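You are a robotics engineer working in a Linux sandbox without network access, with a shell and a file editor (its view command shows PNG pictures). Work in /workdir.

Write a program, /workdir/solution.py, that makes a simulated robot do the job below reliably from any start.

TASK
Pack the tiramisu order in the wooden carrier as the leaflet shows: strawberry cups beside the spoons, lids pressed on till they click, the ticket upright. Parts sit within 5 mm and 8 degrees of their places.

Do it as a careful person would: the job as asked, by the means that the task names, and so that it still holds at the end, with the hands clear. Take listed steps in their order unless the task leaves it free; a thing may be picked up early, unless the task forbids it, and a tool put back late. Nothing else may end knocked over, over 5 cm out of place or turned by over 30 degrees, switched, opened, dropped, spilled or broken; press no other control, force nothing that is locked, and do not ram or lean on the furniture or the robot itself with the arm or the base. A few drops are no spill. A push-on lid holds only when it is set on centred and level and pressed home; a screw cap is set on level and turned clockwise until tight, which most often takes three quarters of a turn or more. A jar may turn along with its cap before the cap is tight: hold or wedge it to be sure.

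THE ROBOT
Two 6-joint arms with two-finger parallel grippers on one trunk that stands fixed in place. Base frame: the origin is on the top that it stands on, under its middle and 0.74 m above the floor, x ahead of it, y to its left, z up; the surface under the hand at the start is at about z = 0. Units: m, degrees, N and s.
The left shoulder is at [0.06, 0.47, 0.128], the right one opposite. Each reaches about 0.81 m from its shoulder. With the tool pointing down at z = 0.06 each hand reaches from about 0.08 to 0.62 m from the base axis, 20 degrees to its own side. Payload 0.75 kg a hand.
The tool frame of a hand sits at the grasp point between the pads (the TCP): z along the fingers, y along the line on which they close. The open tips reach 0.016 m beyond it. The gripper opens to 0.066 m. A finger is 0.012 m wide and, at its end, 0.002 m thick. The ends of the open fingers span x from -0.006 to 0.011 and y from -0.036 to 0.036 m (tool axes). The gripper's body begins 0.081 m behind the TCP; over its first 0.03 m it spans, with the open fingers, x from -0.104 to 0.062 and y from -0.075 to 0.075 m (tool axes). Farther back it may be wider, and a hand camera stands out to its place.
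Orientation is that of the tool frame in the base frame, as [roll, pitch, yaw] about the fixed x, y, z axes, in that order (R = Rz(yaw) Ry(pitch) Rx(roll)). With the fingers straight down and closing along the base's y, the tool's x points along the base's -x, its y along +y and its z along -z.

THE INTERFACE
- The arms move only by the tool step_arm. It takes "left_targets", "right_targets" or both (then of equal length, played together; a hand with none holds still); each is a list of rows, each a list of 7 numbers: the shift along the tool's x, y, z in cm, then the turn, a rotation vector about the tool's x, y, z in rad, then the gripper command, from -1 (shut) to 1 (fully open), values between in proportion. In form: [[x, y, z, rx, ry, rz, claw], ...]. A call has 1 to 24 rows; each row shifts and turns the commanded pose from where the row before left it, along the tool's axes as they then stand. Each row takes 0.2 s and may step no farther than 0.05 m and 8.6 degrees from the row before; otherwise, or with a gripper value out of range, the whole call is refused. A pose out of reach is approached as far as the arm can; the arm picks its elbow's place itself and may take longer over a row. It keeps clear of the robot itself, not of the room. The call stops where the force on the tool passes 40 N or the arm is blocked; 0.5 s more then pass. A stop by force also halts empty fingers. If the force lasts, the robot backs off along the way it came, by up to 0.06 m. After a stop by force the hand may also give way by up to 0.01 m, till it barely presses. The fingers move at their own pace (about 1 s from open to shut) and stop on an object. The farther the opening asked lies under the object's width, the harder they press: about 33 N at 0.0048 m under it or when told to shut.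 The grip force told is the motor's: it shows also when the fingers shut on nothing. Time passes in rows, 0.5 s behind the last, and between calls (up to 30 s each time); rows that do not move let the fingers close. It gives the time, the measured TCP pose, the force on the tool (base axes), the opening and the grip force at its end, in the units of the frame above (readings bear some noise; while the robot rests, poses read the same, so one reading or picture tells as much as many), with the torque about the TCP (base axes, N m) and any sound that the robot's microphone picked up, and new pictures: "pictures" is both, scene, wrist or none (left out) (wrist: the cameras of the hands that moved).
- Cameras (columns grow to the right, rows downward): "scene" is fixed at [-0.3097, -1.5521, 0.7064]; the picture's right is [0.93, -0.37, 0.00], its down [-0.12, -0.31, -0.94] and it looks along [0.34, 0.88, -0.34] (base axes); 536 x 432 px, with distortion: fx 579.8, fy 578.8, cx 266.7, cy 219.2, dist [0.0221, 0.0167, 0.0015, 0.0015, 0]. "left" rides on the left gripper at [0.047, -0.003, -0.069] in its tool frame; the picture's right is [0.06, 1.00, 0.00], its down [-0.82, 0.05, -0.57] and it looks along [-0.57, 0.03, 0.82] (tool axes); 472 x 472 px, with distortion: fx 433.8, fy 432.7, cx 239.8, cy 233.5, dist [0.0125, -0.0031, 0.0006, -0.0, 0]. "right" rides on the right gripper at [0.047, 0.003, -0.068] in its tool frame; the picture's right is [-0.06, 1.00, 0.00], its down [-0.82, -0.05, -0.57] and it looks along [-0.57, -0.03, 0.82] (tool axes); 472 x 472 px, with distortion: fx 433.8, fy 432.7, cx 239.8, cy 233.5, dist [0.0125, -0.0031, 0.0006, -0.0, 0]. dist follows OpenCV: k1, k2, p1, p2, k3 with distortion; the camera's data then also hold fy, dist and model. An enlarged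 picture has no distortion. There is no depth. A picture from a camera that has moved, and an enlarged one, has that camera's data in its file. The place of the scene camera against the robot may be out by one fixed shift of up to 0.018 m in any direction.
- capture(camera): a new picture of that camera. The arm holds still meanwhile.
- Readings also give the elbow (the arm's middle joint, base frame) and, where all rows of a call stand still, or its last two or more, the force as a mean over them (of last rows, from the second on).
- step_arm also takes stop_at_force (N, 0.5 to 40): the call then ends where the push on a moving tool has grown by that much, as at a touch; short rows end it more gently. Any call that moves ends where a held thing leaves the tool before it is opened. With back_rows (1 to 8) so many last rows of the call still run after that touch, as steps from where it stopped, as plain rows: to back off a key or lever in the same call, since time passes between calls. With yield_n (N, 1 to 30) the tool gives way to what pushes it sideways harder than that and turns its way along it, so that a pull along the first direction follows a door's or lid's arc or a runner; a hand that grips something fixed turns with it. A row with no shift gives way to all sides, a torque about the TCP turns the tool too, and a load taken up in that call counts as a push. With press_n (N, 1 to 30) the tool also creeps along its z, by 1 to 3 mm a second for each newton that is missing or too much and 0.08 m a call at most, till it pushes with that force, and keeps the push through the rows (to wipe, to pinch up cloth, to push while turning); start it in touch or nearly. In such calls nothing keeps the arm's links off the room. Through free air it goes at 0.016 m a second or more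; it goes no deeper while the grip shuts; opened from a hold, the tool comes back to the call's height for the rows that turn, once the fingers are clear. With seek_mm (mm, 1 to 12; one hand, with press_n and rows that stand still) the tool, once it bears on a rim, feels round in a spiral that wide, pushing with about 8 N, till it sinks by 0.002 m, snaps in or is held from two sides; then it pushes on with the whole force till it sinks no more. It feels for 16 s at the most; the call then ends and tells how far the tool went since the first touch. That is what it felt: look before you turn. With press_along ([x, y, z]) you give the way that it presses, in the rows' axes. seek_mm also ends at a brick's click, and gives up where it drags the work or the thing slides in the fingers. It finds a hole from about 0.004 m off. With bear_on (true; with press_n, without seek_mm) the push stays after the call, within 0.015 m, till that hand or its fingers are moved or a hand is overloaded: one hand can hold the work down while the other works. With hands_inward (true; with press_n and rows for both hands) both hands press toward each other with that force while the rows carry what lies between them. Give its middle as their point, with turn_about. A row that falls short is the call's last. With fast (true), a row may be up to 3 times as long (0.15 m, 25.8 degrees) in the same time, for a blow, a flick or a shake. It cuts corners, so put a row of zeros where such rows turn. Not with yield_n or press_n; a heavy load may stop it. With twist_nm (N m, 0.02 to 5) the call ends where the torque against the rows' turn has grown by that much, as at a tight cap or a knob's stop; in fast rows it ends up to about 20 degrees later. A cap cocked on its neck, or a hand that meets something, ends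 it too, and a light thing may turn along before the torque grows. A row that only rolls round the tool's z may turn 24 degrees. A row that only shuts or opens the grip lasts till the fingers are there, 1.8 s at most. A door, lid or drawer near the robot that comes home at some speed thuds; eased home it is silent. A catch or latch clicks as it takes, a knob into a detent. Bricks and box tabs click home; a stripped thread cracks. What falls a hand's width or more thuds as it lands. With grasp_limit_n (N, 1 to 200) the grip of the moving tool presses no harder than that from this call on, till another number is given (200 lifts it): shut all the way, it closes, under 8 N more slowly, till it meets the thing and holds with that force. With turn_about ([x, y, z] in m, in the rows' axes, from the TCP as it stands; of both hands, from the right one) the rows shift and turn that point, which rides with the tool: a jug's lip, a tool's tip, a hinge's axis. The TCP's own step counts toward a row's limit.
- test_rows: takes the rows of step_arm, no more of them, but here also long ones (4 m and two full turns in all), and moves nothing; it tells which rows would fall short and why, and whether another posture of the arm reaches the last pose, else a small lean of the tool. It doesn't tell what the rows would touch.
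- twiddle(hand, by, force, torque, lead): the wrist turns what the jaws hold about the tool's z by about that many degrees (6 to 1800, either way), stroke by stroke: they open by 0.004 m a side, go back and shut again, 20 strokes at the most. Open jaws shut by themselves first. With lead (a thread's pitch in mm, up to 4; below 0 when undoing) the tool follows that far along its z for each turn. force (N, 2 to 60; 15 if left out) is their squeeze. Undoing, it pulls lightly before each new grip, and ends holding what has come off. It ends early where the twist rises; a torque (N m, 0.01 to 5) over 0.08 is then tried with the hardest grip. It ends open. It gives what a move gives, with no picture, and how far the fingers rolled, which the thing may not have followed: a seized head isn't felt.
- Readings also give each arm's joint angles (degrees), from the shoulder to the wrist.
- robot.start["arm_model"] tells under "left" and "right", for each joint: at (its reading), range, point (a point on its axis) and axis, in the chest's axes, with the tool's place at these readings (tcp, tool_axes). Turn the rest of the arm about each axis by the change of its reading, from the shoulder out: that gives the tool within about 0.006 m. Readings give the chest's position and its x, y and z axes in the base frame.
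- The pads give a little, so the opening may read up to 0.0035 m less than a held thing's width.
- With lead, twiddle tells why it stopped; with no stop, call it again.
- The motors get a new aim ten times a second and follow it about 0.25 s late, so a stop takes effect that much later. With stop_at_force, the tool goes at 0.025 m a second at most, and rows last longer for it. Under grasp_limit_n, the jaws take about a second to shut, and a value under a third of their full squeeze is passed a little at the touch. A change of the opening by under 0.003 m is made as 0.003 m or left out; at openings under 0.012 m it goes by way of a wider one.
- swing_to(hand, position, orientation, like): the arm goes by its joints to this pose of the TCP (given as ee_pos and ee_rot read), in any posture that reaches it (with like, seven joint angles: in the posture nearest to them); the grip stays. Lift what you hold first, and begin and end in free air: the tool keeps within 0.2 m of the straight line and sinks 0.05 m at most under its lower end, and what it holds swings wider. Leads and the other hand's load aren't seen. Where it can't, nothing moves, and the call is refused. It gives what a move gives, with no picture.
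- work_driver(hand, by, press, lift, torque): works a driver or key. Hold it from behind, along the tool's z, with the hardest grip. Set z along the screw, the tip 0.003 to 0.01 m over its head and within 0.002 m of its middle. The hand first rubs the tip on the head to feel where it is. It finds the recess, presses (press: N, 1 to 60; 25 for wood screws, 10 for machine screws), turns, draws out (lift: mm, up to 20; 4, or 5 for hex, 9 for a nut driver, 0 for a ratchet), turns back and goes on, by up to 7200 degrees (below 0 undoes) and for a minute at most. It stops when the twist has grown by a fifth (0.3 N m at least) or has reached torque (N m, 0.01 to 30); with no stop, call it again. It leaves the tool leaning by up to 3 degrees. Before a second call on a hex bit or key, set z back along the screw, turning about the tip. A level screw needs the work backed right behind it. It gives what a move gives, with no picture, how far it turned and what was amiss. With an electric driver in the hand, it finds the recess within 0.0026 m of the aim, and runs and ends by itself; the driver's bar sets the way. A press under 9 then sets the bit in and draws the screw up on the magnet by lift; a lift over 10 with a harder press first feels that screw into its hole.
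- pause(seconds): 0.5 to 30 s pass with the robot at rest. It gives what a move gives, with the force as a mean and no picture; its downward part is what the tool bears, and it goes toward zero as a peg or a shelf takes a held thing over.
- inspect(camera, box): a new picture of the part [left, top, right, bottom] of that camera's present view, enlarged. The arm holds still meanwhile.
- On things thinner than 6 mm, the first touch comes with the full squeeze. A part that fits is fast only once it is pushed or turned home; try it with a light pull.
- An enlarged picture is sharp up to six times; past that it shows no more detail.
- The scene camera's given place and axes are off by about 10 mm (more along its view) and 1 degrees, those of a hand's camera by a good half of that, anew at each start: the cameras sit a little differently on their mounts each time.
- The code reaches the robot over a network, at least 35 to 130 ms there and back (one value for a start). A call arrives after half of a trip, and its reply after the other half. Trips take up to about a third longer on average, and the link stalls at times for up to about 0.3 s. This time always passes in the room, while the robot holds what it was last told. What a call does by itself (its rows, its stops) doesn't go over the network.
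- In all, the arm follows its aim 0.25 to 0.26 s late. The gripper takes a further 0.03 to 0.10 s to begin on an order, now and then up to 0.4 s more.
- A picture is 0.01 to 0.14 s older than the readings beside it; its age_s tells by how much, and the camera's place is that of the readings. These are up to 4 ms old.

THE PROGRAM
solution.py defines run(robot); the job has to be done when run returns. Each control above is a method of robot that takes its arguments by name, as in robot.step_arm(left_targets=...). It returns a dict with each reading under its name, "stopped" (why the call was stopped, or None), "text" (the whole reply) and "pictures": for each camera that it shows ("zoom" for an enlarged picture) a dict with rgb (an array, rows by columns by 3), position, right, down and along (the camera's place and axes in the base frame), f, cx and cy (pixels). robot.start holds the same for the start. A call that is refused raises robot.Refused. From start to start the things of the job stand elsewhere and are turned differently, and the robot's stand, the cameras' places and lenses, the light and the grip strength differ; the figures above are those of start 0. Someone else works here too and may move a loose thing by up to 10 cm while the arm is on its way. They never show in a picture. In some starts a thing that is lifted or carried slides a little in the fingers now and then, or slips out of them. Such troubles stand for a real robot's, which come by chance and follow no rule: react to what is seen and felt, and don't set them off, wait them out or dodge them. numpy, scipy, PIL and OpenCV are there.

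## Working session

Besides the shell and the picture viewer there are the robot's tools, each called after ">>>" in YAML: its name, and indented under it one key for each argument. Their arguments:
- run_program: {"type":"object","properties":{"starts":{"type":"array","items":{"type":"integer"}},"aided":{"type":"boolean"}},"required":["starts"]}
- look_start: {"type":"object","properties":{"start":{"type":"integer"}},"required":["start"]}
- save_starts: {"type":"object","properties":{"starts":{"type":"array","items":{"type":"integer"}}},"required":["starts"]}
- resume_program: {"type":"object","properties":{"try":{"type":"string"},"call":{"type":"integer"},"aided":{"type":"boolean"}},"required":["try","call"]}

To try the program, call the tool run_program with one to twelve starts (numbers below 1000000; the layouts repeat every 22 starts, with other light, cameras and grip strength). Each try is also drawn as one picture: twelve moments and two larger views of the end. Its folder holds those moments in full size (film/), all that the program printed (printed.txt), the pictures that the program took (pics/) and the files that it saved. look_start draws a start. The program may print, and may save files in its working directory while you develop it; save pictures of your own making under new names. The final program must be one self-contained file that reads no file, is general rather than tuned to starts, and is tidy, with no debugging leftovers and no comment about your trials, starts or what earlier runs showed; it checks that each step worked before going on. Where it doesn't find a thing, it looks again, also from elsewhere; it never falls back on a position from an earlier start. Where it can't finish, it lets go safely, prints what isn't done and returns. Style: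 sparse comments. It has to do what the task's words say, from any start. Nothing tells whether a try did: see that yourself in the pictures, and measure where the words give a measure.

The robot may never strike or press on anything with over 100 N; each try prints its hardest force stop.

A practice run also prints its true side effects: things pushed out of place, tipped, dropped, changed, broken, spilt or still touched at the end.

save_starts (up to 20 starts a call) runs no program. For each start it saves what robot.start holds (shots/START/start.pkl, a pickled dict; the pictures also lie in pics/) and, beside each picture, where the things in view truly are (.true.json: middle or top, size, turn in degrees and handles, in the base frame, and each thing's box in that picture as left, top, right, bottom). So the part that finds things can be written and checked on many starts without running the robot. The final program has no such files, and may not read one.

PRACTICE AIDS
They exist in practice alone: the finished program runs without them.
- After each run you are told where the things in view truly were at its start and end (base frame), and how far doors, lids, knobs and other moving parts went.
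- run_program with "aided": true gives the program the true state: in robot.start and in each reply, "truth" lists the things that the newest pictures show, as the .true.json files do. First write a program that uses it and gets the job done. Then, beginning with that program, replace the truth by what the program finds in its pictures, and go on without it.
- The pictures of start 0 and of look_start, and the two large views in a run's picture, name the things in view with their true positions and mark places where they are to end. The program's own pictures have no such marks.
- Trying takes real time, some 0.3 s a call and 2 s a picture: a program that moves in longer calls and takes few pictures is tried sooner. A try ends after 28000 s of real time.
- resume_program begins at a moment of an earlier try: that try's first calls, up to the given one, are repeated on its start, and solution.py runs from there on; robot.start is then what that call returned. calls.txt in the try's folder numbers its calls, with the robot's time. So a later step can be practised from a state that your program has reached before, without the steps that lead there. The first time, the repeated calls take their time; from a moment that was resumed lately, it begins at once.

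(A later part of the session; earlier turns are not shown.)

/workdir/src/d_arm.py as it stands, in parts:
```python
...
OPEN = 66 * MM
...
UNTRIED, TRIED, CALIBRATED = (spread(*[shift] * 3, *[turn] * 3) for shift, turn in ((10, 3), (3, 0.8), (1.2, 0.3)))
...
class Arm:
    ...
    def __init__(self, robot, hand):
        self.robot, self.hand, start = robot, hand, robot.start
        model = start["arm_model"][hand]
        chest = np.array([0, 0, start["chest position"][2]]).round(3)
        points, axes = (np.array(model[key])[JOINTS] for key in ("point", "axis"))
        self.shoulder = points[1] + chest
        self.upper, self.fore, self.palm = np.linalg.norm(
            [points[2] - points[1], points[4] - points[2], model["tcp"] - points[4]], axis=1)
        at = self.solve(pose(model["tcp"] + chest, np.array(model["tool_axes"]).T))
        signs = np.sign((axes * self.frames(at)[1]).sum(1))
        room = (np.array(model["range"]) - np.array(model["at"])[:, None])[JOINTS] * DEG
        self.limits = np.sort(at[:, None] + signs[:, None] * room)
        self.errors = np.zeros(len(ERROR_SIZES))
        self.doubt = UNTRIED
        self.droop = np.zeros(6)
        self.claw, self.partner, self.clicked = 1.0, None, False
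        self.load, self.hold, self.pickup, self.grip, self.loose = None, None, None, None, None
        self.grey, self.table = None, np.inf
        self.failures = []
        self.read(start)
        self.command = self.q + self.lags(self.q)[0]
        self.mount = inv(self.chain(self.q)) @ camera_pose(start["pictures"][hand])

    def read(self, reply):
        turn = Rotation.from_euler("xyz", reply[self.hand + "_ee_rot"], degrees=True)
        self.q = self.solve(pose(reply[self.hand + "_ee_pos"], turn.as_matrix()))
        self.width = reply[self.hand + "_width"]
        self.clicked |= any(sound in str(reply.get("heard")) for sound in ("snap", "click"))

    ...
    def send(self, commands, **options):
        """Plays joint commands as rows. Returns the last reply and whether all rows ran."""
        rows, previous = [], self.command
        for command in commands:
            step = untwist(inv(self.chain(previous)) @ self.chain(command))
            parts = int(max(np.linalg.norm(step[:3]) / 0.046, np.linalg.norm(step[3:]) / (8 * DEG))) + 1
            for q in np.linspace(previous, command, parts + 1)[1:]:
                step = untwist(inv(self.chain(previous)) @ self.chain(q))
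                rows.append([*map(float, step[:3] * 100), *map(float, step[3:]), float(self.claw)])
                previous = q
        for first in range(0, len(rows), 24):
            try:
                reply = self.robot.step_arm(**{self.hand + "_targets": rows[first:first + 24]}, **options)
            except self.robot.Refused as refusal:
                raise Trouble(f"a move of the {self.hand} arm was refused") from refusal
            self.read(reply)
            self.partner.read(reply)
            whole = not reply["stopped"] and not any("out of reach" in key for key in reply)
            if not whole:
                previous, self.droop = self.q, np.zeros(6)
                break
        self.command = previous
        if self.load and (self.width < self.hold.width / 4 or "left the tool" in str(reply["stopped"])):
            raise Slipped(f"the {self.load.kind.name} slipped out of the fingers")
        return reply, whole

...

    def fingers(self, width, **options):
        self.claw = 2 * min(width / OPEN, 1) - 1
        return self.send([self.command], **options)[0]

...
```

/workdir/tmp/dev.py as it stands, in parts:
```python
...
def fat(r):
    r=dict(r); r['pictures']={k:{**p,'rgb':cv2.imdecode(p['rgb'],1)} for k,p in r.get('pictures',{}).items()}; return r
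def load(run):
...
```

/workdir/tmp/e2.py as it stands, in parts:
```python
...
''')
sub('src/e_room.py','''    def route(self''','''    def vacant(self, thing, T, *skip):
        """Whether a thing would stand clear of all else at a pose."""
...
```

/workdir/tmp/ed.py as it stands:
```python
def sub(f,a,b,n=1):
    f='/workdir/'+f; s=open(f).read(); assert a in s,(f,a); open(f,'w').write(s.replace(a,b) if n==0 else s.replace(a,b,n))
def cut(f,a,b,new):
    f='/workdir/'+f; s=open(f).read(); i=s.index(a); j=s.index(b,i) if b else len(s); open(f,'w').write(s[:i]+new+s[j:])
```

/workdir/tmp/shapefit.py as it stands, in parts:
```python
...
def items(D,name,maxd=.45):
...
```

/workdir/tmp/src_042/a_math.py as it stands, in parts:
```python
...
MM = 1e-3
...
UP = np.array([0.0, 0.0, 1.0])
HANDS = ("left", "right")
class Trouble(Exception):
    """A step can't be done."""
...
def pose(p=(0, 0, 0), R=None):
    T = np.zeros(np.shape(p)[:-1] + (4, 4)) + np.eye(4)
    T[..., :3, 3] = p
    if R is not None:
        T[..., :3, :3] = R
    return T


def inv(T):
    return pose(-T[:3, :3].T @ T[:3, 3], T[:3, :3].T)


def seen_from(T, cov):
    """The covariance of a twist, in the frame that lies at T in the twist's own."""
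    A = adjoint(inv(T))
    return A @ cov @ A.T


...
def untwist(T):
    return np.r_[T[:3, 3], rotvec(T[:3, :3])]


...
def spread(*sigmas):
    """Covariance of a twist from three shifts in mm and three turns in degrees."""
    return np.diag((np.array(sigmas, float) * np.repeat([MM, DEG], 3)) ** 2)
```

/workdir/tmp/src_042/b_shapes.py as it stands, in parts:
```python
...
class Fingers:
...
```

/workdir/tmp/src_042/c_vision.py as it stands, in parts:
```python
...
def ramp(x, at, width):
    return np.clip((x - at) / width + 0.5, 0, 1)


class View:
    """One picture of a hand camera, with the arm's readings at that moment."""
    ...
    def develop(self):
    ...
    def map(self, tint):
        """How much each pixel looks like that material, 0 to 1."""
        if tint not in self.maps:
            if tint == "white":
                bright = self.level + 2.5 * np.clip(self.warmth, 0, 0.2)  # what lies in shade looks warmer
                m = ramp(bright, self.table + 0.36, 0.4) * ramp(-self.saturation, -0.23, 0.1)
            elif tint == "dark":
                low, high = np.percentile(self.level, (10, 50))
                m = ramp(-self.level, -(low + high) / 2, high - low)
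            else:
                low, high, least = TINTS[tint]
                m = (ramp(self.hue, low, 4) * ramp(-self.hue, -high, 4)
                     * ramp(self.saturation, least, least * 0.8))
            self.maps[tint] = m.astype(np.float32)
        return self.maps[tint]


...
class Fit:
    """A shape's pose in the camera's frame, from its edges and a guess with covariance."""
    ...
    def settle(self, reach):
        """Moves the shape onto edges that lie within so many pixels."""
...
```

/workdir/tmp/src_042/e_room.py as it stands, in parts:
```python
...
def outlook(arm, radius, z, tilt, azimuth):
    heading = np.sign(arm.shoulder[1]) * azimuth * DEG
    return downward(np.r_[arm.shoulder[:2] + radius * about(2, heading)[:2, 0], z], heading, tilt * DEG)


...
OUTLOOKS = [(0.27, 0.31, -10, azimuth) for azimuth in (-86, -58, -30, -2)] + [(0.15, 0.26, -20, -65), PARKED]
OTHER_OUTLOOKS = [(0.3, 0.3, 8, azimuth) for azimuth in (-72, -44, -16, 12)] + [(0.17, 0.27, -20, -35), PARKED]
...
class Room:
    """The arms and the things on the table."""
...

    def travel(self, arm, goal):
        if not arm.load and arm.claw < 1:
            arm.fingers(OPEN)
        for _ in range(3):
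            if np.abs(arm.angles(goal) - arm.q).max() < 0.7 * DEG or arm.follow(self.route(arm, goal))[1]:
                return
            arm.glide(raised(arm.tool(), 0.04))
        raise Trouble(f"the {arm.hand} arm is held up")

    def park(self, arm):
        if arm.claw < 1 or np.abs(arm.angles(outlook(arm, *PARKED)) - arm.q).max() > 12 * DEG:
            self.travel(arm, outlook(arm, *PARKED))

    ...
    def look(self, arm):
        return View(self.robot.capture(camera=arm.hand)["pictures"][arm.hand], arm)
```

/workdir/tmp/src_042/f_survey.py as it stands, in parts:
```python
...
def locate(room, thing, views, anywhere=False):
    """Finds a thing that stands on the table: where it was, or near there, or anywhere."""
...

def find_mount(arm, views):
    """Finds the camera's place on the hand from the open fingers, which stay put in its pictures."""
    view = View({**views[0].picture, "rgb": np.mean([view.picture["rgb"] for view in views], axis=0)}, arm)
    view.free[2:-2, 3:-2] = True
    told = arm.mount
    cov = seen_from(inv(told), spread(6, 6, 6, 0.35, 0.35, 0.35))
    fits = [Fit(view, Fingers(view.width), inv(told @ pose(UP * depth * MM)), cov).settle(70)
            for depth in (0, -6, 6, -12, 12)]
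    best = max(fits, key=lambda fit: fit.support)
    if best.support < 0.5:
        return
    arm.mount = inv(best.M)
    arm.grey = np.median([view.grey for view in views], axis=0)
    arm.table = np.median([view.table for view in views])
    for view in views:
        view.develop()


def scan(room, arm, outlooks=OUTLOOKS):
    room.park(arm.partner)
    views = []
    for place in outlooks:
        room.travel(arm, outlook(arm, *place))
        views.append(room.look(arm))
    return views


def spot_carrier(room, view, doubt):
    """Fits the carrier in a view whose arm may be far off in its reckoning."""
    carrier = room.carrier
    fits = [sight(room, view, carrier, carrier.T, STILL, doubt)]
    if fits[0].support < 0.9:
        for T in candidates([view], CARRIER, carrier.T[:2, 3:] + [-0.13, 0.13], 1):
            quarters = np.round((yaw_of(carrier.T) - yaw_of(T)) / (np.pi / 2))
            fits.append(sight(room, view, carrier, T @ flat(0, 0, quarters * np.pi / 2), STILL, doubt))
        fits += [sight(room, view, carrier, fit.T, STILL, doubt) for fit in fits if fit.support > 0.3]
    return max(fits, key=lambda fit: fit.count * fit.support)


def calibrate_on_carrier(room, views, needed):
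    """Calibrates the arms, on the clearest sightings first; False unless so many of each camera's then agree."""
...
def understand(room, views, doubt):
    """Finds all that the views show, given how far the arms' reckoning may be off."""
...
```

View /workdir/tmp/m.png

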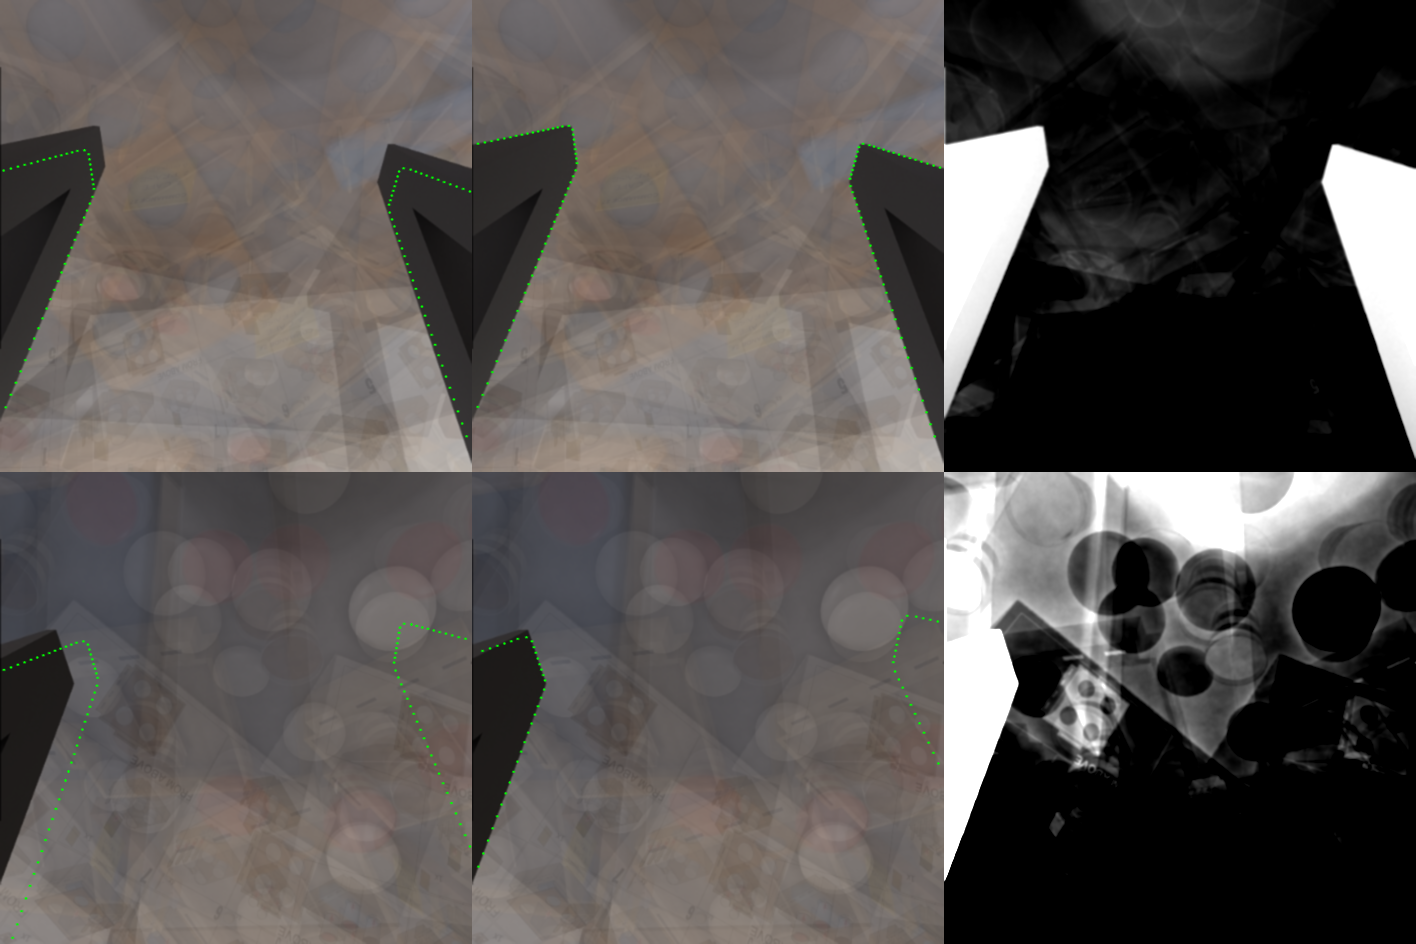

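>>> save_starts:
  starts: [110,111,112,113,114,115,116,117,118,119,120,121,122,123,124,125,126,127,128,129]

```text
shots/110: start.pkl, pics/000_scene.true.json, pics/000_right.true.json, pics/000_left.true.json
shots/111: start.pkl, pics/000_scene.true.json, pics/000_right.true.json, pics/000_left.true.json
shots/112: start.pkl, pics/000_scene.true.json, pics/000_right.true.json, pics/000_left.true.json
shots/113: start.pkl, pics/000_scene.true.json, pics/000_right.true.json, pics/000_left.true.json
shots/114: start.pkl, pics/000_scene.true.json, pics/000_right.true.json, pics/000_left.true.json
shots/115: start.pkl, pics/000_scene.true.json, pics/000_right.true.json, pics/000_left.true.json
shots/116: start.pkl, pics/000_scene.true.json, pics/000_right.true.json, pics/000_left.true.json
shots/117: start.pkl, pics/000_scene.true.json, pics/000_right.true.json, pics/000_left.true.json
shots/118: start.pkl, pics/000_scene.true.json, pics/000_right.true.json, pics/000_left.true.json
shots/119: start.pkl, pics/000_scene.true.json, pics/000_right.true.json, pics/000_left.true.json
shots/120: start.pkl, pics/000_scene.true.json, pics/000_right.true.json, pics/000_left.true.json
shots/121: start.pkl, pics/000_scene.true.json, pics/000_right.true.json, pics/000_left.true.json
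shots/122: start.pkl, pics/000_scene.true.json, pics/000_right.true.json, pics/000_left.true.json
shots/123: start.pkl, pics/000_scene.true.json, pics/000_right.true.json, pics/000_left.true.json
shots/124: start.pkl, pics/000_scene.true.json, pics/000_right.true.json, pics/000_left.true.json
shots/125: start.pkl, pics/000_scene.true.json, pics/000_right.true.json, pics/000_left.true.json
shots/126: start.pkl, pics/000_scene.true.json, pics/000_right.true.json, pics/000_left.true.json
shots/127: start.pkl, pics/000_scene.true.json, pics/000_right.true.json, pics/000_left.true.json
shots/128: start.pkl, pics/000_scene.true.json, pics/000_right.true.json, pics/000_left.true.json
shots/129: start.pkl, pics/000_scene.true.json, pics/000_right.true.json, pics/000_left.true.json
```

```bash
cd /workdir && cat > tmp/y3.py <<'E'
exec(open('/workdir/tmp/dev.py').read())
out={}
for d in sorted(glob.glob('/workdir/runs/*/log.pkl')):
    S=int(d.split('start')[1].split('/')[0])
    if S in out or int(d.split('/')[3][:3])<22: continue
    try: L=pickle.load(open(d,'rb'))
    except Exception as e: continue
    rows={h:[r for n,k,r in L[1:] if n=='capture' and k['camera']==h][:6] for h in HANDS}
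    if min(map(len,rows.values()))==6: out[S]=(L[0][2],rows)
pickle.dump(out,open('/workdir/tmp/scans.pkl','wb')); print(len(out),sorted(out))
E
python3 tmp/y3.py
```

```text
88 [1, 3, 4, 9, 10, 11, 12, 13, 14, 15, 16, 17, 18, 19, 20, 21, 22, 23, 24, 25, 26, 27, 28, 29, 30, 33, 34, 35, 38, 39, 40, 41, 44, 45, 46, 47, 48, 49, 50, 51, 52, 53, 54, 55, 56, 57, 58, 59, 60, 61, 62, 63, 64, 65, 66, 67, 68, 69, 70, 71, 72, 73, 74, 75, 76, 77, 78, 79, 80, 81, 82, 83, 84, 85, 86, 87, 88, 89, 90, 91, 92, 93, 94, 95, 96, 97, 98, 99]
```

```bash
cd /workdir && cat > tmp/y4.py <<'E'
exec(open('/workdir/tmp/dev.py').read())
D=pickle.load(open('/workdir/tmp/scans.pkl','rb')); rows=[]
for S,(st,rs) in D.items():
    class Rb: start=fat(st)
    R=Room(Rb)
    for a in R.arms:
        vs=[]
        for r in rs[a.hand]: a.read(r); vs.append(View(fat(r)['pictures'][a.hand],a))
        view=View({**vs[0].picture,'rgb':np.mean([v.picture['rgb'] for v in vs],0)},a); view.free[2:-2,3:-2]=True
        told=a.mount; cov=seen_from(inv(told),spread(6,6,6,.35,.35,.35))
        def go(ds,key):
            fits=[Fit(view,Fingers(view.width),inv(told@pose(UP*d*MM)),cov).settle(70) for d in ds]; return max(fits,key=key),sum(f.support>.85 for f in fits)
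        o,no=go((0,-6,6,-12,12),lambda f:f.support)
        view.maps['dark']=ramp(-view.level,0.4-view.table,0.5).astype(np.float32)
        n,nn=go(range(-24,25,6),lambda f:f.support*f.count)
        x=untwist(inv(told)@inv(o.M))*U; y=untwist(inv(told)@inv(n.M))*U
        rows.append((S,a.hand[0],o.support,o.count,no,n.support,n.count,nn,x[:3],np.abs(x-y)[:3].max(),np.sqrt(np.diag(n.cov))[:3].max()*1e3,np.exp(view.table)))
rows.sort(key=lambda r:r[3])
for r in rows[:8]+rows[-3:]+[r for r in rows if r[9]>.3 or r[5]<.9 or r[2]<.9]: print('%d %s old %.2f %d %d new %.2f %d %d'%r[:8],r[8].round(1),'diff %.2f sd %.2f table %.0f'%r[9:])
print(np.percentile([r[11] for r in rows],[0,5,50,95,100]))
E
OMP_NUM_THREADS=1 python3 tmp/y4.py
```

```text
Traceback (most recent call last):
  File "/workdir/tmp/y4.py", line 8, in <module>
    for r in rs[a.hand]: a.read(r); vs.append(View(fat(r)['pictures'][a.hand],a))
                         ~~~~~~^^^
  File "/workdir/src/d_arm.py", line 46, in read
    turn = Rotation.from_euler("xyz", reply[self.hand + "_ee_rot"], degrees=True)
                                      ~~~~~^^^^^^^^^^^^^^^^^^^^^^^
KeyError: 'left_ee_rot'
```

```bash
cd /workdir && sed -i 's/for r in rs\[a.hand\]: a.read(r); vs.append/for r in rs[a.hand]: vs.append/' tmp/y4.py && OMP_NUM_THREADS=1 python3 tmp/y4.py
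```

```text
66 r old 0.51 26 0 new 1.00 32 3 [ 3.   0.6 16.4] diff 7.55 sd 0.19 table 72
60 r old 0.94 45 1 new 0.94 45 3 [-3.9 -4.  18. ] diff 0.00 sd 0.23 table 92
61 r old 0.90 46 1 new 0.90 46 6 [-0.2 -1.  16.7] diff 0.01 sd 0.14 table 78
62 r old 0.74 49 0 new 1.00 65 6 [-2.1  2.  10. ] diff 0.44 sd 0.14 table 89
14 r old 1.00 54 3 new 1.00 54 4 [-7.7  3.4 15.4] diff 0.01 sd 0.15 table 85
49 r old 1.00 62 3 new 1.00 62 5 [-1.9  1.1 13.5] diff 0.00 sd 0.14 table 82
23 r old 1.00 63 3 new 1.00 63 5 [-7.3  2.4 10. ] diff 0.00 sd 0.15 table 105
96 r old 0.82 63 0 new 0.82 63 0 [-0.7  4.1  6.2] diff 0.05 sd 0.29 table 82
74 l old 1.00 113 3 new 1.00 113 5 [ -0.8   5.9 -21.4] diff 0.03 sd 0.19 table 105
86 l old 1.00 113 4 new 1.00 113 6 [ -3.9  -1.6 -14.3] diff 0.03 sd 0.18 table 90
90 r old 1.00 113 2 new 1.00 113 4 [  2.3   3.6 -24.1] diff 0.03 sd 0.20 table 84
66 r old 0.51 26 0 new 1.00 32 3 [ 3.   0.6 16.4] diff 7.55 sd 0.19 table 72
62 r old 0.74 49 0 new 1.00 65 6 [-2.1  2.  10. ] diff 0.44 sd 0.14 table 89
96 r old 0.82 63 0 new 0.82 63 0 [-0.7  4.1  6.2] diff 0.05 sd 0.29 table 82
9 r old 0.86 64 4 new 0.86 64 5 [1.2 4.2 7.8] diff 0.01 sd 0.16 table 72
77 l old 0.90 69 5 new 0.90 69 7 [-0.6 -4.3  4.8] diff 0.01 sd 0.15 table 102
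40 r old 0.87 73 5 new 0.87 73 7 [0.5 3.8 2.5] diff 0.01 sd 0.16 table 96
95 r old 0.89 73 5 new 0.89 73 8 [-2.1 -4.1  1. ] diff 0.01 sd 0.16 table 69
82 r old 0.90 75 4 new 0.78 65 0 [-1.   7.8  3.9] diff 0.28 sd 0.18 table 79
58 l old 0.83 79 0 new 0.83 79 0 [-2.   3.2 -2.4] diff 0.02 sd 0.19 table 99
92 l old 0.86 80 5 new 0.88 82 7 [-0.5  7.8 -1.8] diff 0.13 sd 0.21 table 91
94 r old 0.85 82 0 new 0.85 82 0 [ 2.8 -0.6 -3.5] diff 0.17 sd 0.20 table 80
90 l old 0.82 83 0 new 0.85 86 1 [-0.4  4.1 -4.9] diff 0.26 sd 0.22 table 101
57 r old 0.91 85 5 new 0.84 78 0 [ 3.3 -2.8 -1.4] diff 0.36 sd 0.17 table 83
64 l old 0.87 85 4 new 0.87 85 7 [ 3.   2.2 -5.6] diff 0.03 sd 0.19 table 106
94 l old 0.86 87 4 new 0.86 87 7 [ 3.4 -0.8 -8.3] diff 0.04 sd 0.19 table 103
98 r old 0.87 88 1 new 0.87 88 2 [ 4.2  4.5 -4.4] diff 0.06 sd 0.23 table 87
10 l old 0.87 94 4 new 0.87 94 5 [ 0.6  1.  -8.8] diff 0.01 sd 0.24 table 118
28 l old 0.93 94 3 new 0.88 89 4 [-8.1  1.4 -9.2] diff 0.02 sd 0.19 table 92
[ 65.11  71.44  90.75 113.24 138.39]
```

```bash
cd /workdir && grep -n "claw" src/*.py && python3 - <<'E'
import sys; sys.path.insert(0,'tmp')
from ed import *
sub('src/d_arm.py','self.claw, self.partner, self.clicked = 1.0, None, False','self.opening, self.partner, self.clicked = OPEN, None, False')
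sub('src/d_arm.py','*map(float, step[3:]), float(self.claw)])','*map(float, step[3:]), 2 * self.opening / OPEN - 1])')
sub('src/d_arm.py','''    def fingers(self, width, **options):
        self.claw = 2 * min(width / OPEN, 1) - 1
''','''    def fingers(self, opening, **options):
        self.opening = opening
''')
sub('src/e_room.py','''    def travel(self, arm, goal):
        if not arm.load and arm.claw < 1:
            arm.fingers(OPEN)
''','''    def travel(self, arm, goal, opening=OPEN):
        if not arm.load and arm.opening != opening:
            arm.fingers(opening)
''')
sub('src/e_room.py','if arm.claw < 1 or np','if arm.opening < OPEN or np')
sub('src/c_vision.py','''                low, high = np.percentile(self.level, (10, 50))
                m = ramp(-self.level, -(low + high) / 2, high - low)
''','''                m = ramp(-self.level, 0.4 - self.table, 0.5)
''')
cut('src/f_survey.py','def find_mount(','def spot_carrier(','''def scan(room, arm, outlooks, opening=OPEN):
    room.park(arm.partner)
    views = []
    for place in outlooks:
        room.travel(arm, outlook(arm, *place), opening)
        views.append(room.look(arm))
    return views


def find_mount(arm, views):
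    """Finds the camera's place on the hand from the fingers, which stay put in its pictures; False if it can't."""
    view = View({**views[0].picture, "rgb": np.mean([view.picture["rgb"] for view in views], axis=0)}, arm)
    view.free[2:-2, 3:-2] = True
    told = arm.mount
    cov = seen_from(inv(told), spread(6, 6, 6, 0.35, 0.35, 0.35))
    fits = [Fit(view, Fingers(view.width), inv(told @ pose(UP * depth * MM)), cov).settle(70)
            for depth in range(-30, 31, 6)]
    best = max(fits, key=lambda fit: fit.count * fit.support)
    found = best.support > 0.6 and best.count >= 55
    if found:
        arm.mount = inv(best.M)
    return found


def first_scan(room, arm):
    """Looks over the table, and learns from those pictures how the camera sits and sees."""
    views = scan(room, arm, OUTLOOKS)
    # a camera that sits far forward has both fingers in sight only when they are partly shut
    if not (find_mount(arm, views) or find_mount(arm, scan(room, arm, OTHER_OUTLOOKS, 42 * MM))):
        raise Trouble(f"the {arm.hand} camera doesn't find its fingers")
    arm.grey = np.median([view.grey for view in views], axis=0)
    arm.table = np.median([view.table for view in views])
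    for view in views:
        view.develop()
    return views


''')
cut('src/f_survey.py','''    views = []
    for outlooks in OUTLOOKS, OTHER_OUTLOOKS:
        for arm in room.arms:
            views += scan''','''    for _ in range(3):
        for arm in room.arms[::-1]:''','''    views = []
    for again in False, True:
        for arm in room.arms:
            views += scan(room, arm, OTHER_OUTLOOKS) if again else first_scan(room, arm)
        calibrated = locate(room, room.carrier, views) and calibrate_on_carrier(room, views, 1)
        if calibrated and understand(room, views, TRIED):
            break
    if not calibrated:
        raise Trouble("the cameras don't both find the carrier")
''')
E
grep -n "claw\|scan(" src/*.py tmp/logger.py tmp/dry.py
cat > tmp/t_narrow.py <<'E'
def run(robot):
    room=Room(robot)
    for arm in room.arms:
        told=arm.mount
        for o,w in ((OUTLOOKS,OPEN),(OTHER_OUTLOOKS,42*MM)):
            arm.mount=told; ok=find_mount(arm,scan(room,arm,o,w)); print(arm.hand,round(arm.width*1e3,1),ok,untwist(inv(told)@arm.mount)*_U)
E
python3 build.py tmp/t_narrow.py tmp/logger.py
```

```text
src/d_arm.py:37:        self.claw, self.partner, self.clicked = 1.0, None, False
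src/d_arm.py:108:                rows.append([*map(float, step[:3] * 100), *map(float, step[3:]), float(self.claw)])
src/d_arm.py:164:        self.claw = 2 * min(width / OPEN, 1) - 1
src/e_room.py:212:        if not arm.load and arm.claw < 1:
src/e_room.py:221:        if arm.claw < 1 or np.abs(arm.angles(outlook(arm, *PARKED)) - arm.q).max() > 12 * DEG:
src/f_survey.py:172:def scan(room, arm, outlooks, opening=OPEN):
src/f_survey.py:196:def first_scan(room, arm):
src/f_survey.py:198:    views = scan(room, arm, OUTLOOKS)
src/f_survey.py:200:    if not (find_mount(arm, views) or find_mount(arm, scan(room, arm, OTHER_OUTLOOKS, 42 * MM))):
src/f_survey.py:265:            views += scan(room, arm, OTHER_OUTLOOKS) if again else first_scan(room, arm)
src/i_job.py:40:        views += scan(room, arm, outlooks)
tmp/dry.py:55:    a.claw=2*min(w/OPEN,1)-1; a.width=w
```

>>> run_program:
  starts: [102,66,60,82]

```text
start 102: the program ran to its end; ended at 75 s after 52 calls; force stops 0; side effects: none; picture: runs/046_start102/film.png
truly, at the start (base frame, m): wooden dessert carrier middle [0.369, 0.067, 0.02], turned -94.0 degrees; ice pack middle [0.2, 0.587, 0.012], turned -66.0 degrees; card pot holder middle [0.314, 0.359, 0.029], turned 30.0 degrees; coffee tiramisu cup middle [0.201, -0.055, 0.03], turned 109.0 degrees; strawberry tiramisu cup middle [0.129, -0.186, 0.03], turned -99.0 degrees; coffee tiramisu cup middle [0.388, -0.126, 0.03], turned -2.0 degrees; strawberry tiramisu cup middle [0.204, -0.227, 0.03], turned -86.0 degrees; wooden dessert spoon middle [0.502, 0.465, 0.053], turned -90.0 degrees; wooden dessert spoon middle [0.502, 0.425, 0.053], turned -90.0 degrees; wooden dessert spoon middle [0.497, 0.385, 0.053], turned -90.0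 degrees; wooden dessert spoon middle [0.502, 0.345, 0.053], turned -90.0 degrees; order ticket middle [0.501, 0.265, 0.049], turned -90.0 degrees; domed lid middle [0.195, -0.386, 0.008], turned -170.0 degrees; domed lid middle [0.388, -0.363, 0.008], turned -94.0 degrees; domed lid middle [0.46, -0.115, 0.008], turned -87.0 degrees; domed lid middle [0.414, -0.213, 0.008], turned 13.0 degrees
truly, at the end (base frame, m): wooden dessert carrier middle [0.369, 0.067, 0.02], turned -94.0 degrees; ice pack middle [0.2, 0.587, 0.012], turned -66.0 degrees; card pot holder middle [0.314, 0.359, 0.029], turned 30.0 degrees; coffee tiramisu cup middle [0.201, -0.055, 0.03], turned 109.0 degrees; strawberry tiramisu cup middle [0.129, -0.186, 0.03], turned -99.0 degrees; coffee tiramisu cup middle [0.388, -0.126, 0.03], turned -2.0 degrees; strawberry tiramisu cup middle [0.204, -0.227, 0.03], turned -86.0 degrees; wooden dessert spoon middle [0.502, 0.465, 0.053], turned -90.0 degrees; wooden dessert spoon middle [0.502, 0.425, 0.053], turned -90.0 degrees; wooden dessert spoon middle [0.497, 0.385, 0.053], turned -90.0 degrees; wooden dessert spoon middle [0.502, 0.345, 0.053], turned -90.0 degrees; order ticket middle [0.501, 0.265, 0.049], turned -90.0 degrees; domed lid middle [0.195, -0.386, 0.008], turned -170.0 degrees; domed lid middle [0.388, -0.363, 0.008], turned -94.0 degrees; domed lid middle [0.46, -0.115, 0.008], turned -87.0 degrees; domed lid middle [0.414, -0.213, 0.008], turned 13.0 degrees
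left 65.9 True [ 0.0  6.7 -7.8 -0.1  0.0 -0.1]
left 41.9 True [-0.0  7.0 -7.9  0.0  0.0 -0.2]
right 65.9 False [0.0 0.0 0.0 0.0 0.0 0.0]
right 41.9 True [-3.9 -2.0 24.5 -0.1 -0.1  0.0]

start 66: the program ran to its end; ended at 76 s after 52 calls; force stops 0; side effects: none; picture: runs/046_start66/film.png
truly, at the start (base frame, m): wooden dessert carrier middle [0.331, 0.049, 0.02], turned -90.0 degrees; ice pack middle [0.249, 0.537, 0.012], turned -105.0 degrees; card pot holder middle [0.279, 0.31, 0.029], turned 170.0 degrees; coffee tiramisu cup middle [0.163, -0.015, 0.03], turned 14.0 degrees; strawberry tiramisu cup middle [0.238, -0.121, 0.03], turned 66.0 degrees; coffee tiramisu cup middle [0.345, -0.115, 0.03], turned -39.0 degrees; strawberry tiramisu cup middle [0.335, -0.212, 0.03], turned -148.0 degrees; wooden dessert spoon middle [0.502, 0.465, 0.053], turned -90.0 degrees; wooden dessert spoon middle [0.502, 0.425, 0.053], turned -90.0 degrees; wooden dessert spoon middle [0.497, 0.385, 0.053], turned -90.0 degrees; wooden dessert spoon middle [0.502, 0.345, 0.053], turned -90.0 degrees; order ticket middle [0.501, 0.265, 0.049], turned -90.0 degrees; domed lid middle [0.193, -0.303, 0.008], turned 133.0 degrees; domed lid middle [0.433, -0.426, 0.008], turned -30.0 degrees; domed lid middle [0.444, -0.147, 0.008], turned -82.0 degrees; domed lid middle [0.469, -0.259, 0.008], turned -108.0 degrees
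truly, at the end (base frame, m): wooden dessert carrier middle [0.331, 0.049, 0.02], turned -90.0 degrees; ice pack middle [0.249, 0.537, 0.012], turned -105.0 degrees; card pot holder middle [0.279, 0.31, 0.029], turned 170.0 degrees; coffee tiramisu cup middle [0.163, -0.015, 0.03], turned 14.0 degrees; strawberry tiramisu cup middle [0.238, -0.121, 0.03], turned 66.0 degrees; coffee tiramisu cup middle [0.345, -0.115, 0.03], turned -39.0 degrees; strawberry tiramisu cup middle [0.335, -0.212, 0.03], turned -148.0 degrees; domed lid middle [0.193, -0.303, 0.008], turned 133.0 degrees; domed lid middle [0.433, -0.426, 0.008], turned -30.0 degrees; domed lid middle [0.444, -0.147, 0.008], turned -82.0 degrees; domed lid middle [0.469, -0.259, 0.008], turned -108.0 degrees
left 66.0 True [ 3.8 -0.8  1.6 -0.3 -0.2 -0.1]
left 42.1 True [ 3.8 -0.8  1.3 -0.3 -0.2 -0.1]
right 66.0 False [0.0 0.0 0.0 0.0 0.0 0.0]
right 42.1 True [ 5.5 -0.9 23.6  0.3 -0.1 -0.1]

start 60: the program ran to its end; ended at 73 s after 52 calls; force stops 0; side effects: none; picture: runs/046_start60/film.png
truly, at the start (base frame, m): wooden dessert carrier middle [0.306, 0.12, 0.02], turned -81.0 degrees; ice pack middle [0.25, 0.564, 0.012], turned 126.0 degrees; card pot holder middle [0.29, 0.369, 0.029], turned -166.0 degrees; coffee tiramisu cup middle [0.141, -0.01, 0.03], turned 167.0 degrees; coffee tiramisu cup middle [0.302, -0.097, 0.03], turned 9.0 degrees; strawberry tiramisu cup middle [0.164, -0.218, 0.03], turned 68.0 degrees; wooden dessert spoon middle [0.453, 0.465, 0.053], turned -90.0 degrees; wooden dessert spoon middle [0.453, 0.425, 0.053], turned -90.0 degrees; wooden dessert spoon middle [0.447, 0.385, 0.053], turned -90.0 degrees; wooden dessert spoon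 middle [0.453, 0.345, 0.053], turned -90.0 degrees; order ticket middle [0.452, 0.265, 0.049], turned -90.0 degrees; domed lid middle [0.035, -0.271, 0.008], turned 99.0 degrees; domed lid middle [0.305, -0.266, 0.008], turned 82.0 degrees; domed lid middle [0.42, -0.197, 0.008], turned -13.0 degrees; domed lid middle [0.423, -0.306, 0.008], turned 115.0 degrees; leaflet middle [0.585, 0.019, 0.133], turned -90.0 degrees
truly, at the end (base frame, m): wooden dessert carrier middle [0.306, 0.12, 0.02], turned -81.0 degrees; ice pack middle [0.25, 0.564, 0.012], turned 126.0 degrees; card pot holder middle [0.29, 0.369, 0.029], turned -166.0 degrees; coffee tiramisu cup middle [0.141, -0.01, 0.03], turned 167.0 degrees; strawberry tiramisu cup middle [0.164, -0.218, 0.03], turned 68.0 degrees; wooden dessert spoon middle [0.453, 0.465, 0.053], turned -90.0 degrees; wooden dessert spoon middle [0.453, 0.425, 0.053], turned -90.0 degrees; wooden dessert spoon middle [0.447, 0.385, 0.053], turned -90.0 degrees; wooden dessert spoon middle [0.453, 0.345, 0.053], turned -90.0 degrees; order ticket middle [0.452, 0.265, 0.049], turned -90.0 degrees; domed lid middle [0.035, -0.271, 0.008], turned 99.0 degrees; domed lid middle [0.305, -0.266, 0.008], turned 82.0 degrees; domed lid middle [0.42, -0.197, 0.008], turned -13.0 degrees; domed lid middle [0.423, -0.306, 0.008], turned 115.0 degrees; bread tray middle [0.205, -0.81, 0.015], turned -90.0 degrees
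left 66.0 True [ 2.0  4.3 -5.9 -0.1  0.3  0.0]
left 42.0 True [ 1.9  4.4 -6.2 -0.0  0.4  0.0]
right 66.0 False [0.0 0.0 0.0 0.0 0.0 0.0]
right 42.0 True [-3.9 -4.3 17.4 -0.1 -0.1 -0.5]

start 82: the program ran to its end; ended at 76 s after 52 calls; force stops 0; side effects: none; picture: runs/046_start82/film.png
truly, at the start (base frame, m): wooden dessert carrier middle [0.306, 0.12, 0.02], turned -81.0 degrees; ice pack middle [0.25, 0.564, 0.012], turned 126.0 degrees; card pot holder middle [0.29, 0.369, 0.029], turned -166.0 degrees; coffee tiramisu cup middle [0.141, -0.01, 0.03], turned 167.0 degrees; strawberry tiramisu cup middle [0.055, -0.123, 0.03], turned 65.0 degrees; coffee tiramisu cup middle [0.302, -0.097, 0.03], turned 9.0 degrees; strawberry tiramisu cup middle [0.164, -0.218, 0.03], turned 68.0 degrees; wooden dessert spoon middle [0.452, 0.465, 0.053], turned -90.0 degrees; wooden dessert spoon middle [0.452, 0.425, 0.053], turned -90.0 degrees; wooden dessert spoon middle [0.447, 0.385, 0.053], turned -90.0 degrees; wooden dessert spoon middle [0.452, 0.345, 0.053], turned -90.0 degrees; order ticket middle [0.451, 0.265, 0.049], turned -90.0 degrees; domed lid middle [0.035, -0.271, 0.008], turned 99.0 degrees; domed lid middle [0.305, -0.266, 0.008], turned 82.0 degrees; domed lid middle [0.421, -0.197, 0.008], turned -13.0 degrees; domed lid middle [0.423, -0.306, 0.008], turned 115.0 degrees
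truly, at the end (base frame, m): wooden dessert carrier middle [0.306, 0.12, 0.02], turned -81.0 degrees; ice pack middle [0.25, 0.564, 0.012], turned 126.0 degrees; card pot holder middle [0.29, 0.369, 0.029], turned -166.0 degrees; coffee tiramisu cup middle [0.141, -0.01, 0.03], turned 167.0 degrees; strawberry tiramisu cup middle [0.055, -0.123, 0.03], turned 65.0 degrees; coffee tiramisu cup middle [0.302, -0.097, 0.03], turned 9.0 degrees; strawberry tiramisu cup middle [0.164, -0.218, 0.03], turned 68.0 degrees; wooden dessert spoon middle [0.452, 0.465, 0.053], turned -90.0 degrees; wooden dessert spoon middle [0.452, 0.425, 0.053], turned -90.0 degrees; wooden dessert spoon middle [0.447, 0.385, 0.053], turned -90.0 degrees; wooden dessert spoon middle [0.452, 0.345, 0.053], turned -90.0 degrees; order ticket middle [0.451, 0.265, 0.049], turned -90.0 degrees; domed lid middle [0.035, -0.271, 0.008], turned 99.0 degrees; domed lid middle [0.305, -0.266, 0.008], turned 82.0 degrees; domed lid middle [0.421, -0.197, 0.008], turned -13.0 degrees; domed lid middle [0.423, -0.306, 0.008], turned 115.0 degrees
left 65.9 True [-1.0  3.9 -1.5  0.2  0.3 -0.4]
left 42.2 True [-1.1  4.4 -2.4  0.4  0.3 -0.4]
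right 65.9 True [-0.7  8.0  4.0 -0.1  0.0  0.2]
right 42.2 True [-1.3  8.0  3.0 -0.3  0.3  0.3]
```

>>> save_starts:
  starts: [130,131,132,133,134,135,136,137,138,139,140,141,142,143,144,145,146,147,148,149]

```text
shots/130: start.pkl, pics/000_scene.true.json, pics/000_right.true.json, pics/000_left.true.json
shots/131: start.pkl, pics/000_scene.true.json, pics/000_right.true.json, pics/000_left.true.json
shots/132: start.pkl, pics/000_scene.true.json, pics/000_right.true.json, pics/000_left.true.json
shots/133: start.pkl, pics/000_scene.true.json, pics/000_right.true.json, pics/000_left.true.json
shots/134: start.pkl, pics/000_scene.true.json, pics/000_right.true.json, pics/000_left.true.json
shots/135: start.pkl, pics/000_scene.true.json, pics/000_right.true.json, pics/000_left.true.json
shots/136: start.pkl, pics/000_scene.true.json, pics/000_right.true.json, pics/000_left.true.json
shots/137: start.pkl, pics/000_scene.true.json, pics/000_right.true.json, pics/000_left.true.json
shots/138: start.pkl, pics/000_scene.true.json, pics/000_right.true.json, pics/000_left.true.json
shots/139: start.pkl, pics/000_scene.true.json, pics/000_right.true.json, pics/000_left.true.json
shots/140: start.pkl, pics/000_scene.true.json, pics/000_right.true.json, pics/000_left.true.json
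shots/141: start.pkl, pics/000_scene.true.json, pics/000_right.true.json, pics/000_left.true.json
shots/142: start.pkl, pics/000_scene.true.json, pics/000_right.true.json, pics/000_left.true.json
shots/143: start.pkl, pics/000_scene.true.json, pics/000_right.true.json, pics/000_left.true.json
shots/144: start.pkl, pics/000_scene.true.json, pics/000_right.true.json, pics/000_left.true.json
shots/145: start.pkl, pics/000_scene.true.json, pics/000_right.true.json, pics/000_left.true.json
shots/146: start.pkl, pics/000_scene.true.json, pics/000_right.true.json, pics/000_left.true.json
shots/147: start.pkl, pics/000_scene.true.json, pics/000_right.true.json, pics/000_left.true.json
shots/148: start.pkl, pics/000_scene.true.json, pics/000_right.true.json, pics/000_left.true.json
shots/149: start.pkl, pics/000_scene.true.json, pics/000_right.true.json, pics/000_left.true.json
```

>>> save_starts:
  starts: [150,151,152,153,154,155,156,157,158,159,160,161,162,163,164,165,166,167,168,169]

```text
shots/150: start.pkl, pics/000_scene.true.json, pics/000_right.true.json, pics/000_left.true.json
shots/151: start.pkl, pics/000_scene.true.json, pics/000_right.true.json, pics/000_left.true.json
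shots/152: start.pkl, pics/000_scene.true.json, pics/000_right.true.json, pics/000_left.true.json
shots/153: start.pkl, pics/000_scene.true.json, pics/000_right.true.json, pics/000_left.true.json
shots/154: start.pkl, pics/000_scene.true.json, pics/000_right.true.json, pics/000_left.true.json
shots/155: start.pkl, pics/000_scene.true.json, pics/000_right.true.json, pics/000_left.true.json
shots/156: start.pkl, pics/000_scene.true.json, pics/000_right.true.json, pics/000_left.true.json
shots/157: start.pkl, pics/000_scene.true.json, pics/000_right.true.json, pics/000_left.true.json
shots/158: start.pkl, pics/000_scene.true.json, pics/000_right.true.json, pics/000_left.true.json
shots/159: start.pkl, pics/000_scene.true.json, pics/000_right.true.json, pics/000_left.true.json
shots/160: start.pkl, pics/000_scene.true.json, pics/000_right.true.json, pics/000_left.true.json
shots/161: start.pkl, pics/000_scene.true.json, pics/000_right.true.json, pics/000_left.true.json
shots/162: start.pkl, pics/000_scene.true.json, pics/000_right.true.json, pics/000_left.true.json
shots/163: start.pkl, pics/000_scene.true.json, pics/000_right.true.json, pics/000_left.true.json
shots/164: start.pkl, pics/000_scene.true.json, pics/000_right.true.json, pics/000_left.true.json
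shots/165: start.pkl, pics/000_scene.true.json, pics/000_right.true.json, pics/000_left.true.json
shots/166: start.pkl, pics/000_scene.true.json, pics/000_right.true.json, pics/000_left.true.json
shots/167: start.pkl, pics/000_scene.true.json, pics/000_right.true.json, pics/000_left.true.json
shots/168: start.pkl, pics/000_scene.true.json, pics/000_right.true.json, pics/000_left.true.json
shots/169: start.pkl, pics/000_scene.true.json, pics/000_right.true.json, pics/000_left.true.json
```

>>> save_starts:
  starts: [170,171,172,173,174,175,176,177,178,179,180,181,182,183,184,185,186,187,188,189]

```text
shots/170: start.pkl, pics/000_scene.true.json, pics/000_right.true.json, pics/000_left.true.json
shots/171: start.pkl, pics/000_scene.true.json, pics/000_right.true.json, pics/000_left.true.json
shots/172: start.pkl, pics/000_scene.true.json, pics/000_right.true.json, pics/000_left.true.json
shots/173: start.pkl, pics/000_scene.true.json, pics/000_right.true.json, pics/000_left.true.json
shots/174: start.pkl, pics/000_scene.true.json, pics/000_right.true.json, pics/000_left.true.json
shots/175: start.pkl, pics/000_scene.true.json, pics/000_right.true.json, pics/000_left.true.json
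shots/176: start.pkl, pics/000_scene.true.json, pics/000_right.true.json, pics/000_left.true.json
shots/177: start.pkl, pics/000_scene.true.json, pics/000_right.true.json, pics/000_left.true.json
shots/178: start.pkl, pics/000_scene.true.json, pics/000_right.true.json, pics/000_left.true.json
shots/179: start.pkl, pics/000_scene.true.json, pics/000_right.true.json, pics/000_left.true.json
shots/180: start.pkl, pics/000_scene.true.json, pics/000_right.true.json, pics/000_left.true.json
shots/181: start.pkl, pics/000_scene.true.json, pics/000_right.true.json, pics/000_left.true.json
shots/182: start.pkl, pics/000_scene.true.json, pics/000_right.true.json, pics/000_left.true.json
shots/183: start.pkl, pics/000_scene.true.json, pics/000_right.true.json, pics/000_left.true.json
shots/184: start.pkl, pics/000_scene.true.json, pics/000_right.true.json, pics/000_left.true.json
shots/185: start.pkl, pics/000_scene.true.json, pics/000_right.true.json, pics/000_left.true.json
shots/186: start.pkl, pics/000_scene.true.json, pics/000_right.true.json, pics/000_left.true.json
shots/187: start.pkl, pics/000_scene.true.json, pics/000_right.true.json, pics/000_left.true.json
shots/188: start.pkl, pics/000_scene.true.json, pics/000_right.true.json, pics/000_left.true.json
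shots/189: start.pkl, pics/000_scene.true.json, pics/000_right.true.json, pics/000_left.true.json
```

>>> save_starts:
  starts: [190,191,192,193,194,195,196,197,198,199,200,201,202,203,204,205,206,207,208,209]

```text
shots/190: start.pkl, pics/000_scene.true.json, pics/000_right.true.json, pics/000_left.true.json
shots/191: start.pkl, pics/000_scene.true.json, pics/000_right.true.json, pics/000_left.true.json
shots/192: start.pkl, pics/000_scene.true.json, pics/000_right.true.json, pics/000_left.true.json
shots/193: start.pkl, pics/000_scene.true.json, pics/000_right.true.json, pics/000_left.true.json
shots/194: start.pkl, pics/000_scene.true.json, pics/000_right.true.json, pics/000_left.true.json
shots/195: start.pkl, pics/000_scene.true.json, pics/000_right.true.json, pics/000_left.true.json
shots/196: start.pkl, pics/000_scene.true.json, pics/000_right.true.json, pics/000_left.true.json
shots/197: start.pkl, pics/000_scene.true.json, pics/000_right.true.json, pics/000_left.true.json
shots/198: start.pkl, pics/000_scene.true.json, pics/000_right.true.json, pics/000_left.true.json
shots/199: start.pkl, pics/000_scene.true.json, pics/000_right.true.json, pics/000_left.true.json
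shots/200: start.pkl, pics/000_scene.true.json, pics/000_right.true.json, pics/000_left.true.json
shots/201: start.pkl, pics/000_scene.true.json, pics/000_right.true.json, pics/000_left.true.json
shots/202: start.pkl, pics/000_scene.true.json, pics/000_right.true.json, pics/000_left.true.json
shots/203: start.pkl, pics/000_scene.true.json, pics/000_right.true.json, pics/000_left.true.json
shots/204: start.pkl, pics/000_scene.true.json, pics/000_right.true.json, pics/000_left.true.json
shots/205: start.pkl, pics/000_scene.true.json, pics/000_right.true.json, pics/000_left.true.json
shots/206: start.pkl, pics/000_scene.true.json, pics/000_right.true.json, pics/000_left.true.json
shots/207: start.pkl, pics/000_scene.true.json, pics/000_right.true.json, pics/000_left.true.json
shots/208: start.pkl, pics/000_scene.true.json, pics/000_right.true.json, pics/000_left.true.json
shots/209: start.pkl, pics/000_scene.true.json, pics/000_right.true.json, pics/000_left.true.json
```

>>> save_starts:
  starts: [210,211,212,213,214,215,216,217,218,219,220,221,222,223,224,225,226,227,228,229]

```text
shots/210: start.pkl, pics/000_scene.true.json, pics/000_right.true.json, pics/000_left.true.json
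shots/211: start.pkl, pics/000_scene.true.json, pics/000_right.true.json, pics/000_left.true.json
shots/212: start.pkl, pics/000_scene.true.json, pics/000_right.true.json, pics/000_left.true.json
shots/213: start.pkl, pics/000_scene.true.json, pics/000_right.true.json, pics/000_left.true.json
shots/214: start.pkl, pics/000_scene.true.json, pics/000_right.true.json, pics/000_left.true.json
shots/215: start.pkl, pics/000_scene.true.json, pics/000_right.true.json, pics/000_left.true.json
shots/216: start.pkl, pics/000_scene.true.json, pics/000_right.true.json, pics/000_left.true.json
shots/217: start.pkl, pics/000_scene.true.json, pics/000_right.true.json, pics/000_left.true.json
shots/218: start.pkl, pics/000_scene.true.json, pics/000_right.true.json, pics/000_left.true.json
shots/219: start.pkl, pics/000_scene.true.json, pics/000_right.true.json, pics/000_left.true.json
shots/220: start.pkl, pics/000_scene.true.json, pics/000_right.true.json, pics/000_left.true.json
shots/221: start.pkl, pics/000_scene.true.json, pics/000_right.true.json, pics/000_left.true.json
shots/222: start.pkl, pics/000_scene.true.json, pics/000_right.true.json, pics/000_left.true.json
shots/223: start.pkl, pics/000_scene.true.json, pics/000_right.true.json, pics/000_left.true.json
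shots/224: start.pkl, pics/000_scene.true.json, pics/000_right.true.json, pics/000_left.true.json
shots/225: start.pkl, pics/000_scene.true.json, pics/000_right.true.json, pics/000_left.true.json
shots/226: start.pkl, pics/000_scene.true.json, pics/000_right.true.json, pics/000_left.true.json
shots/227: start.pkl, pics/000_scene.true.json, pics/000_right.true.json, pics/000_left.true.json
shots/228: start.pkl, pics/000_scene.true.json, pics/000_right.true.json, pics/000_left.true.json
shots/229: start.pkl, pics/000_scene.true.json, pics/000_right.true.json, pics/000_left.true.json
```

>>> save_starts:
  starts: [230,231,232,233,234,235,236,237,238,239,240,241,242,243,244,245,246,247,248,249]

```text
shots/230: start.pkl, pics/000_scene.true.json, pics/000_right.true.json, pics/000_left.true.json
shots/231: start.pkl, pics/000_scene.true.json, pics/000_right.true.json, pics/000_left.true.json
shots/232: start.pkl, pics/000_scene.true.json, pics/000_right.true.json, pics/000_left.true.json
shots/233: start.pkl, pics/000_scene.true.json, pics/000_right.true.json, pics/000_left.true.json
shots/234: start.pkl, pics/000_scene.true.json, pics/000_right.true.json, pics/000_left.true.json
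shots/235: start.pkl, pics/000_scene.true.json, pics/000_right.true.json, pics/000_left.true.json
shots/236: start.pkl, pics/000_scene.true.json, pics/000_right.true.json, pics/000_left.true.json
shots/237: start.pkl, pics/000_scene.true.json, pics/000_right.true.json, pics/000_left.true.json
shots/238: start.pkl, pics/000_scene.true.json, pics/000_right.true.json, pics/000_left.true.json
shots/239: start.pkl, pics/000_scene.true.json, pics/000_right.true.json, pics/000_left.true.json
shots/240: start.pkl, pics/000_scene.true.json, pics/000_right.true.json, pics/000_left.true.json
shots/241: start.pkl, pics/000_scene.true.json, pics/000_right.true.json, pics/000_left.true.json
shots/242: start.pkl, pics/000_scene.true.json, pics/000_right.true.json, pics/000_left.true.json
shots/243: start.pkl, pics/000_scene.true.json, pics/000_right.true.json, pics/000_left.true.json
shots/244: start.pkl, pics/000_scene.true.json, pics/000_right.true.json, pics/000_left.true.json
shots/245: start.pkl, pics/000_scene.true.json, pics/000_right.true.json, pics/000_left.true.json
shots/246: start.pkl, pics/000_scene.true.json, pics/000_right.true.json, pics/000_left.true.json
shots/247: start.pkl, pics/000_scene.true.json, pics/000_right.true.json, pics/000_left.true.json
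shots/248: start.pkl, pics/000_scene.true.json, pics/000_right.true.json, pics/000_left.true.json
shots/249: start.pkl, pics/000_scene.true.json, pics/000_right.true.json, pics/000_left.true.json
```

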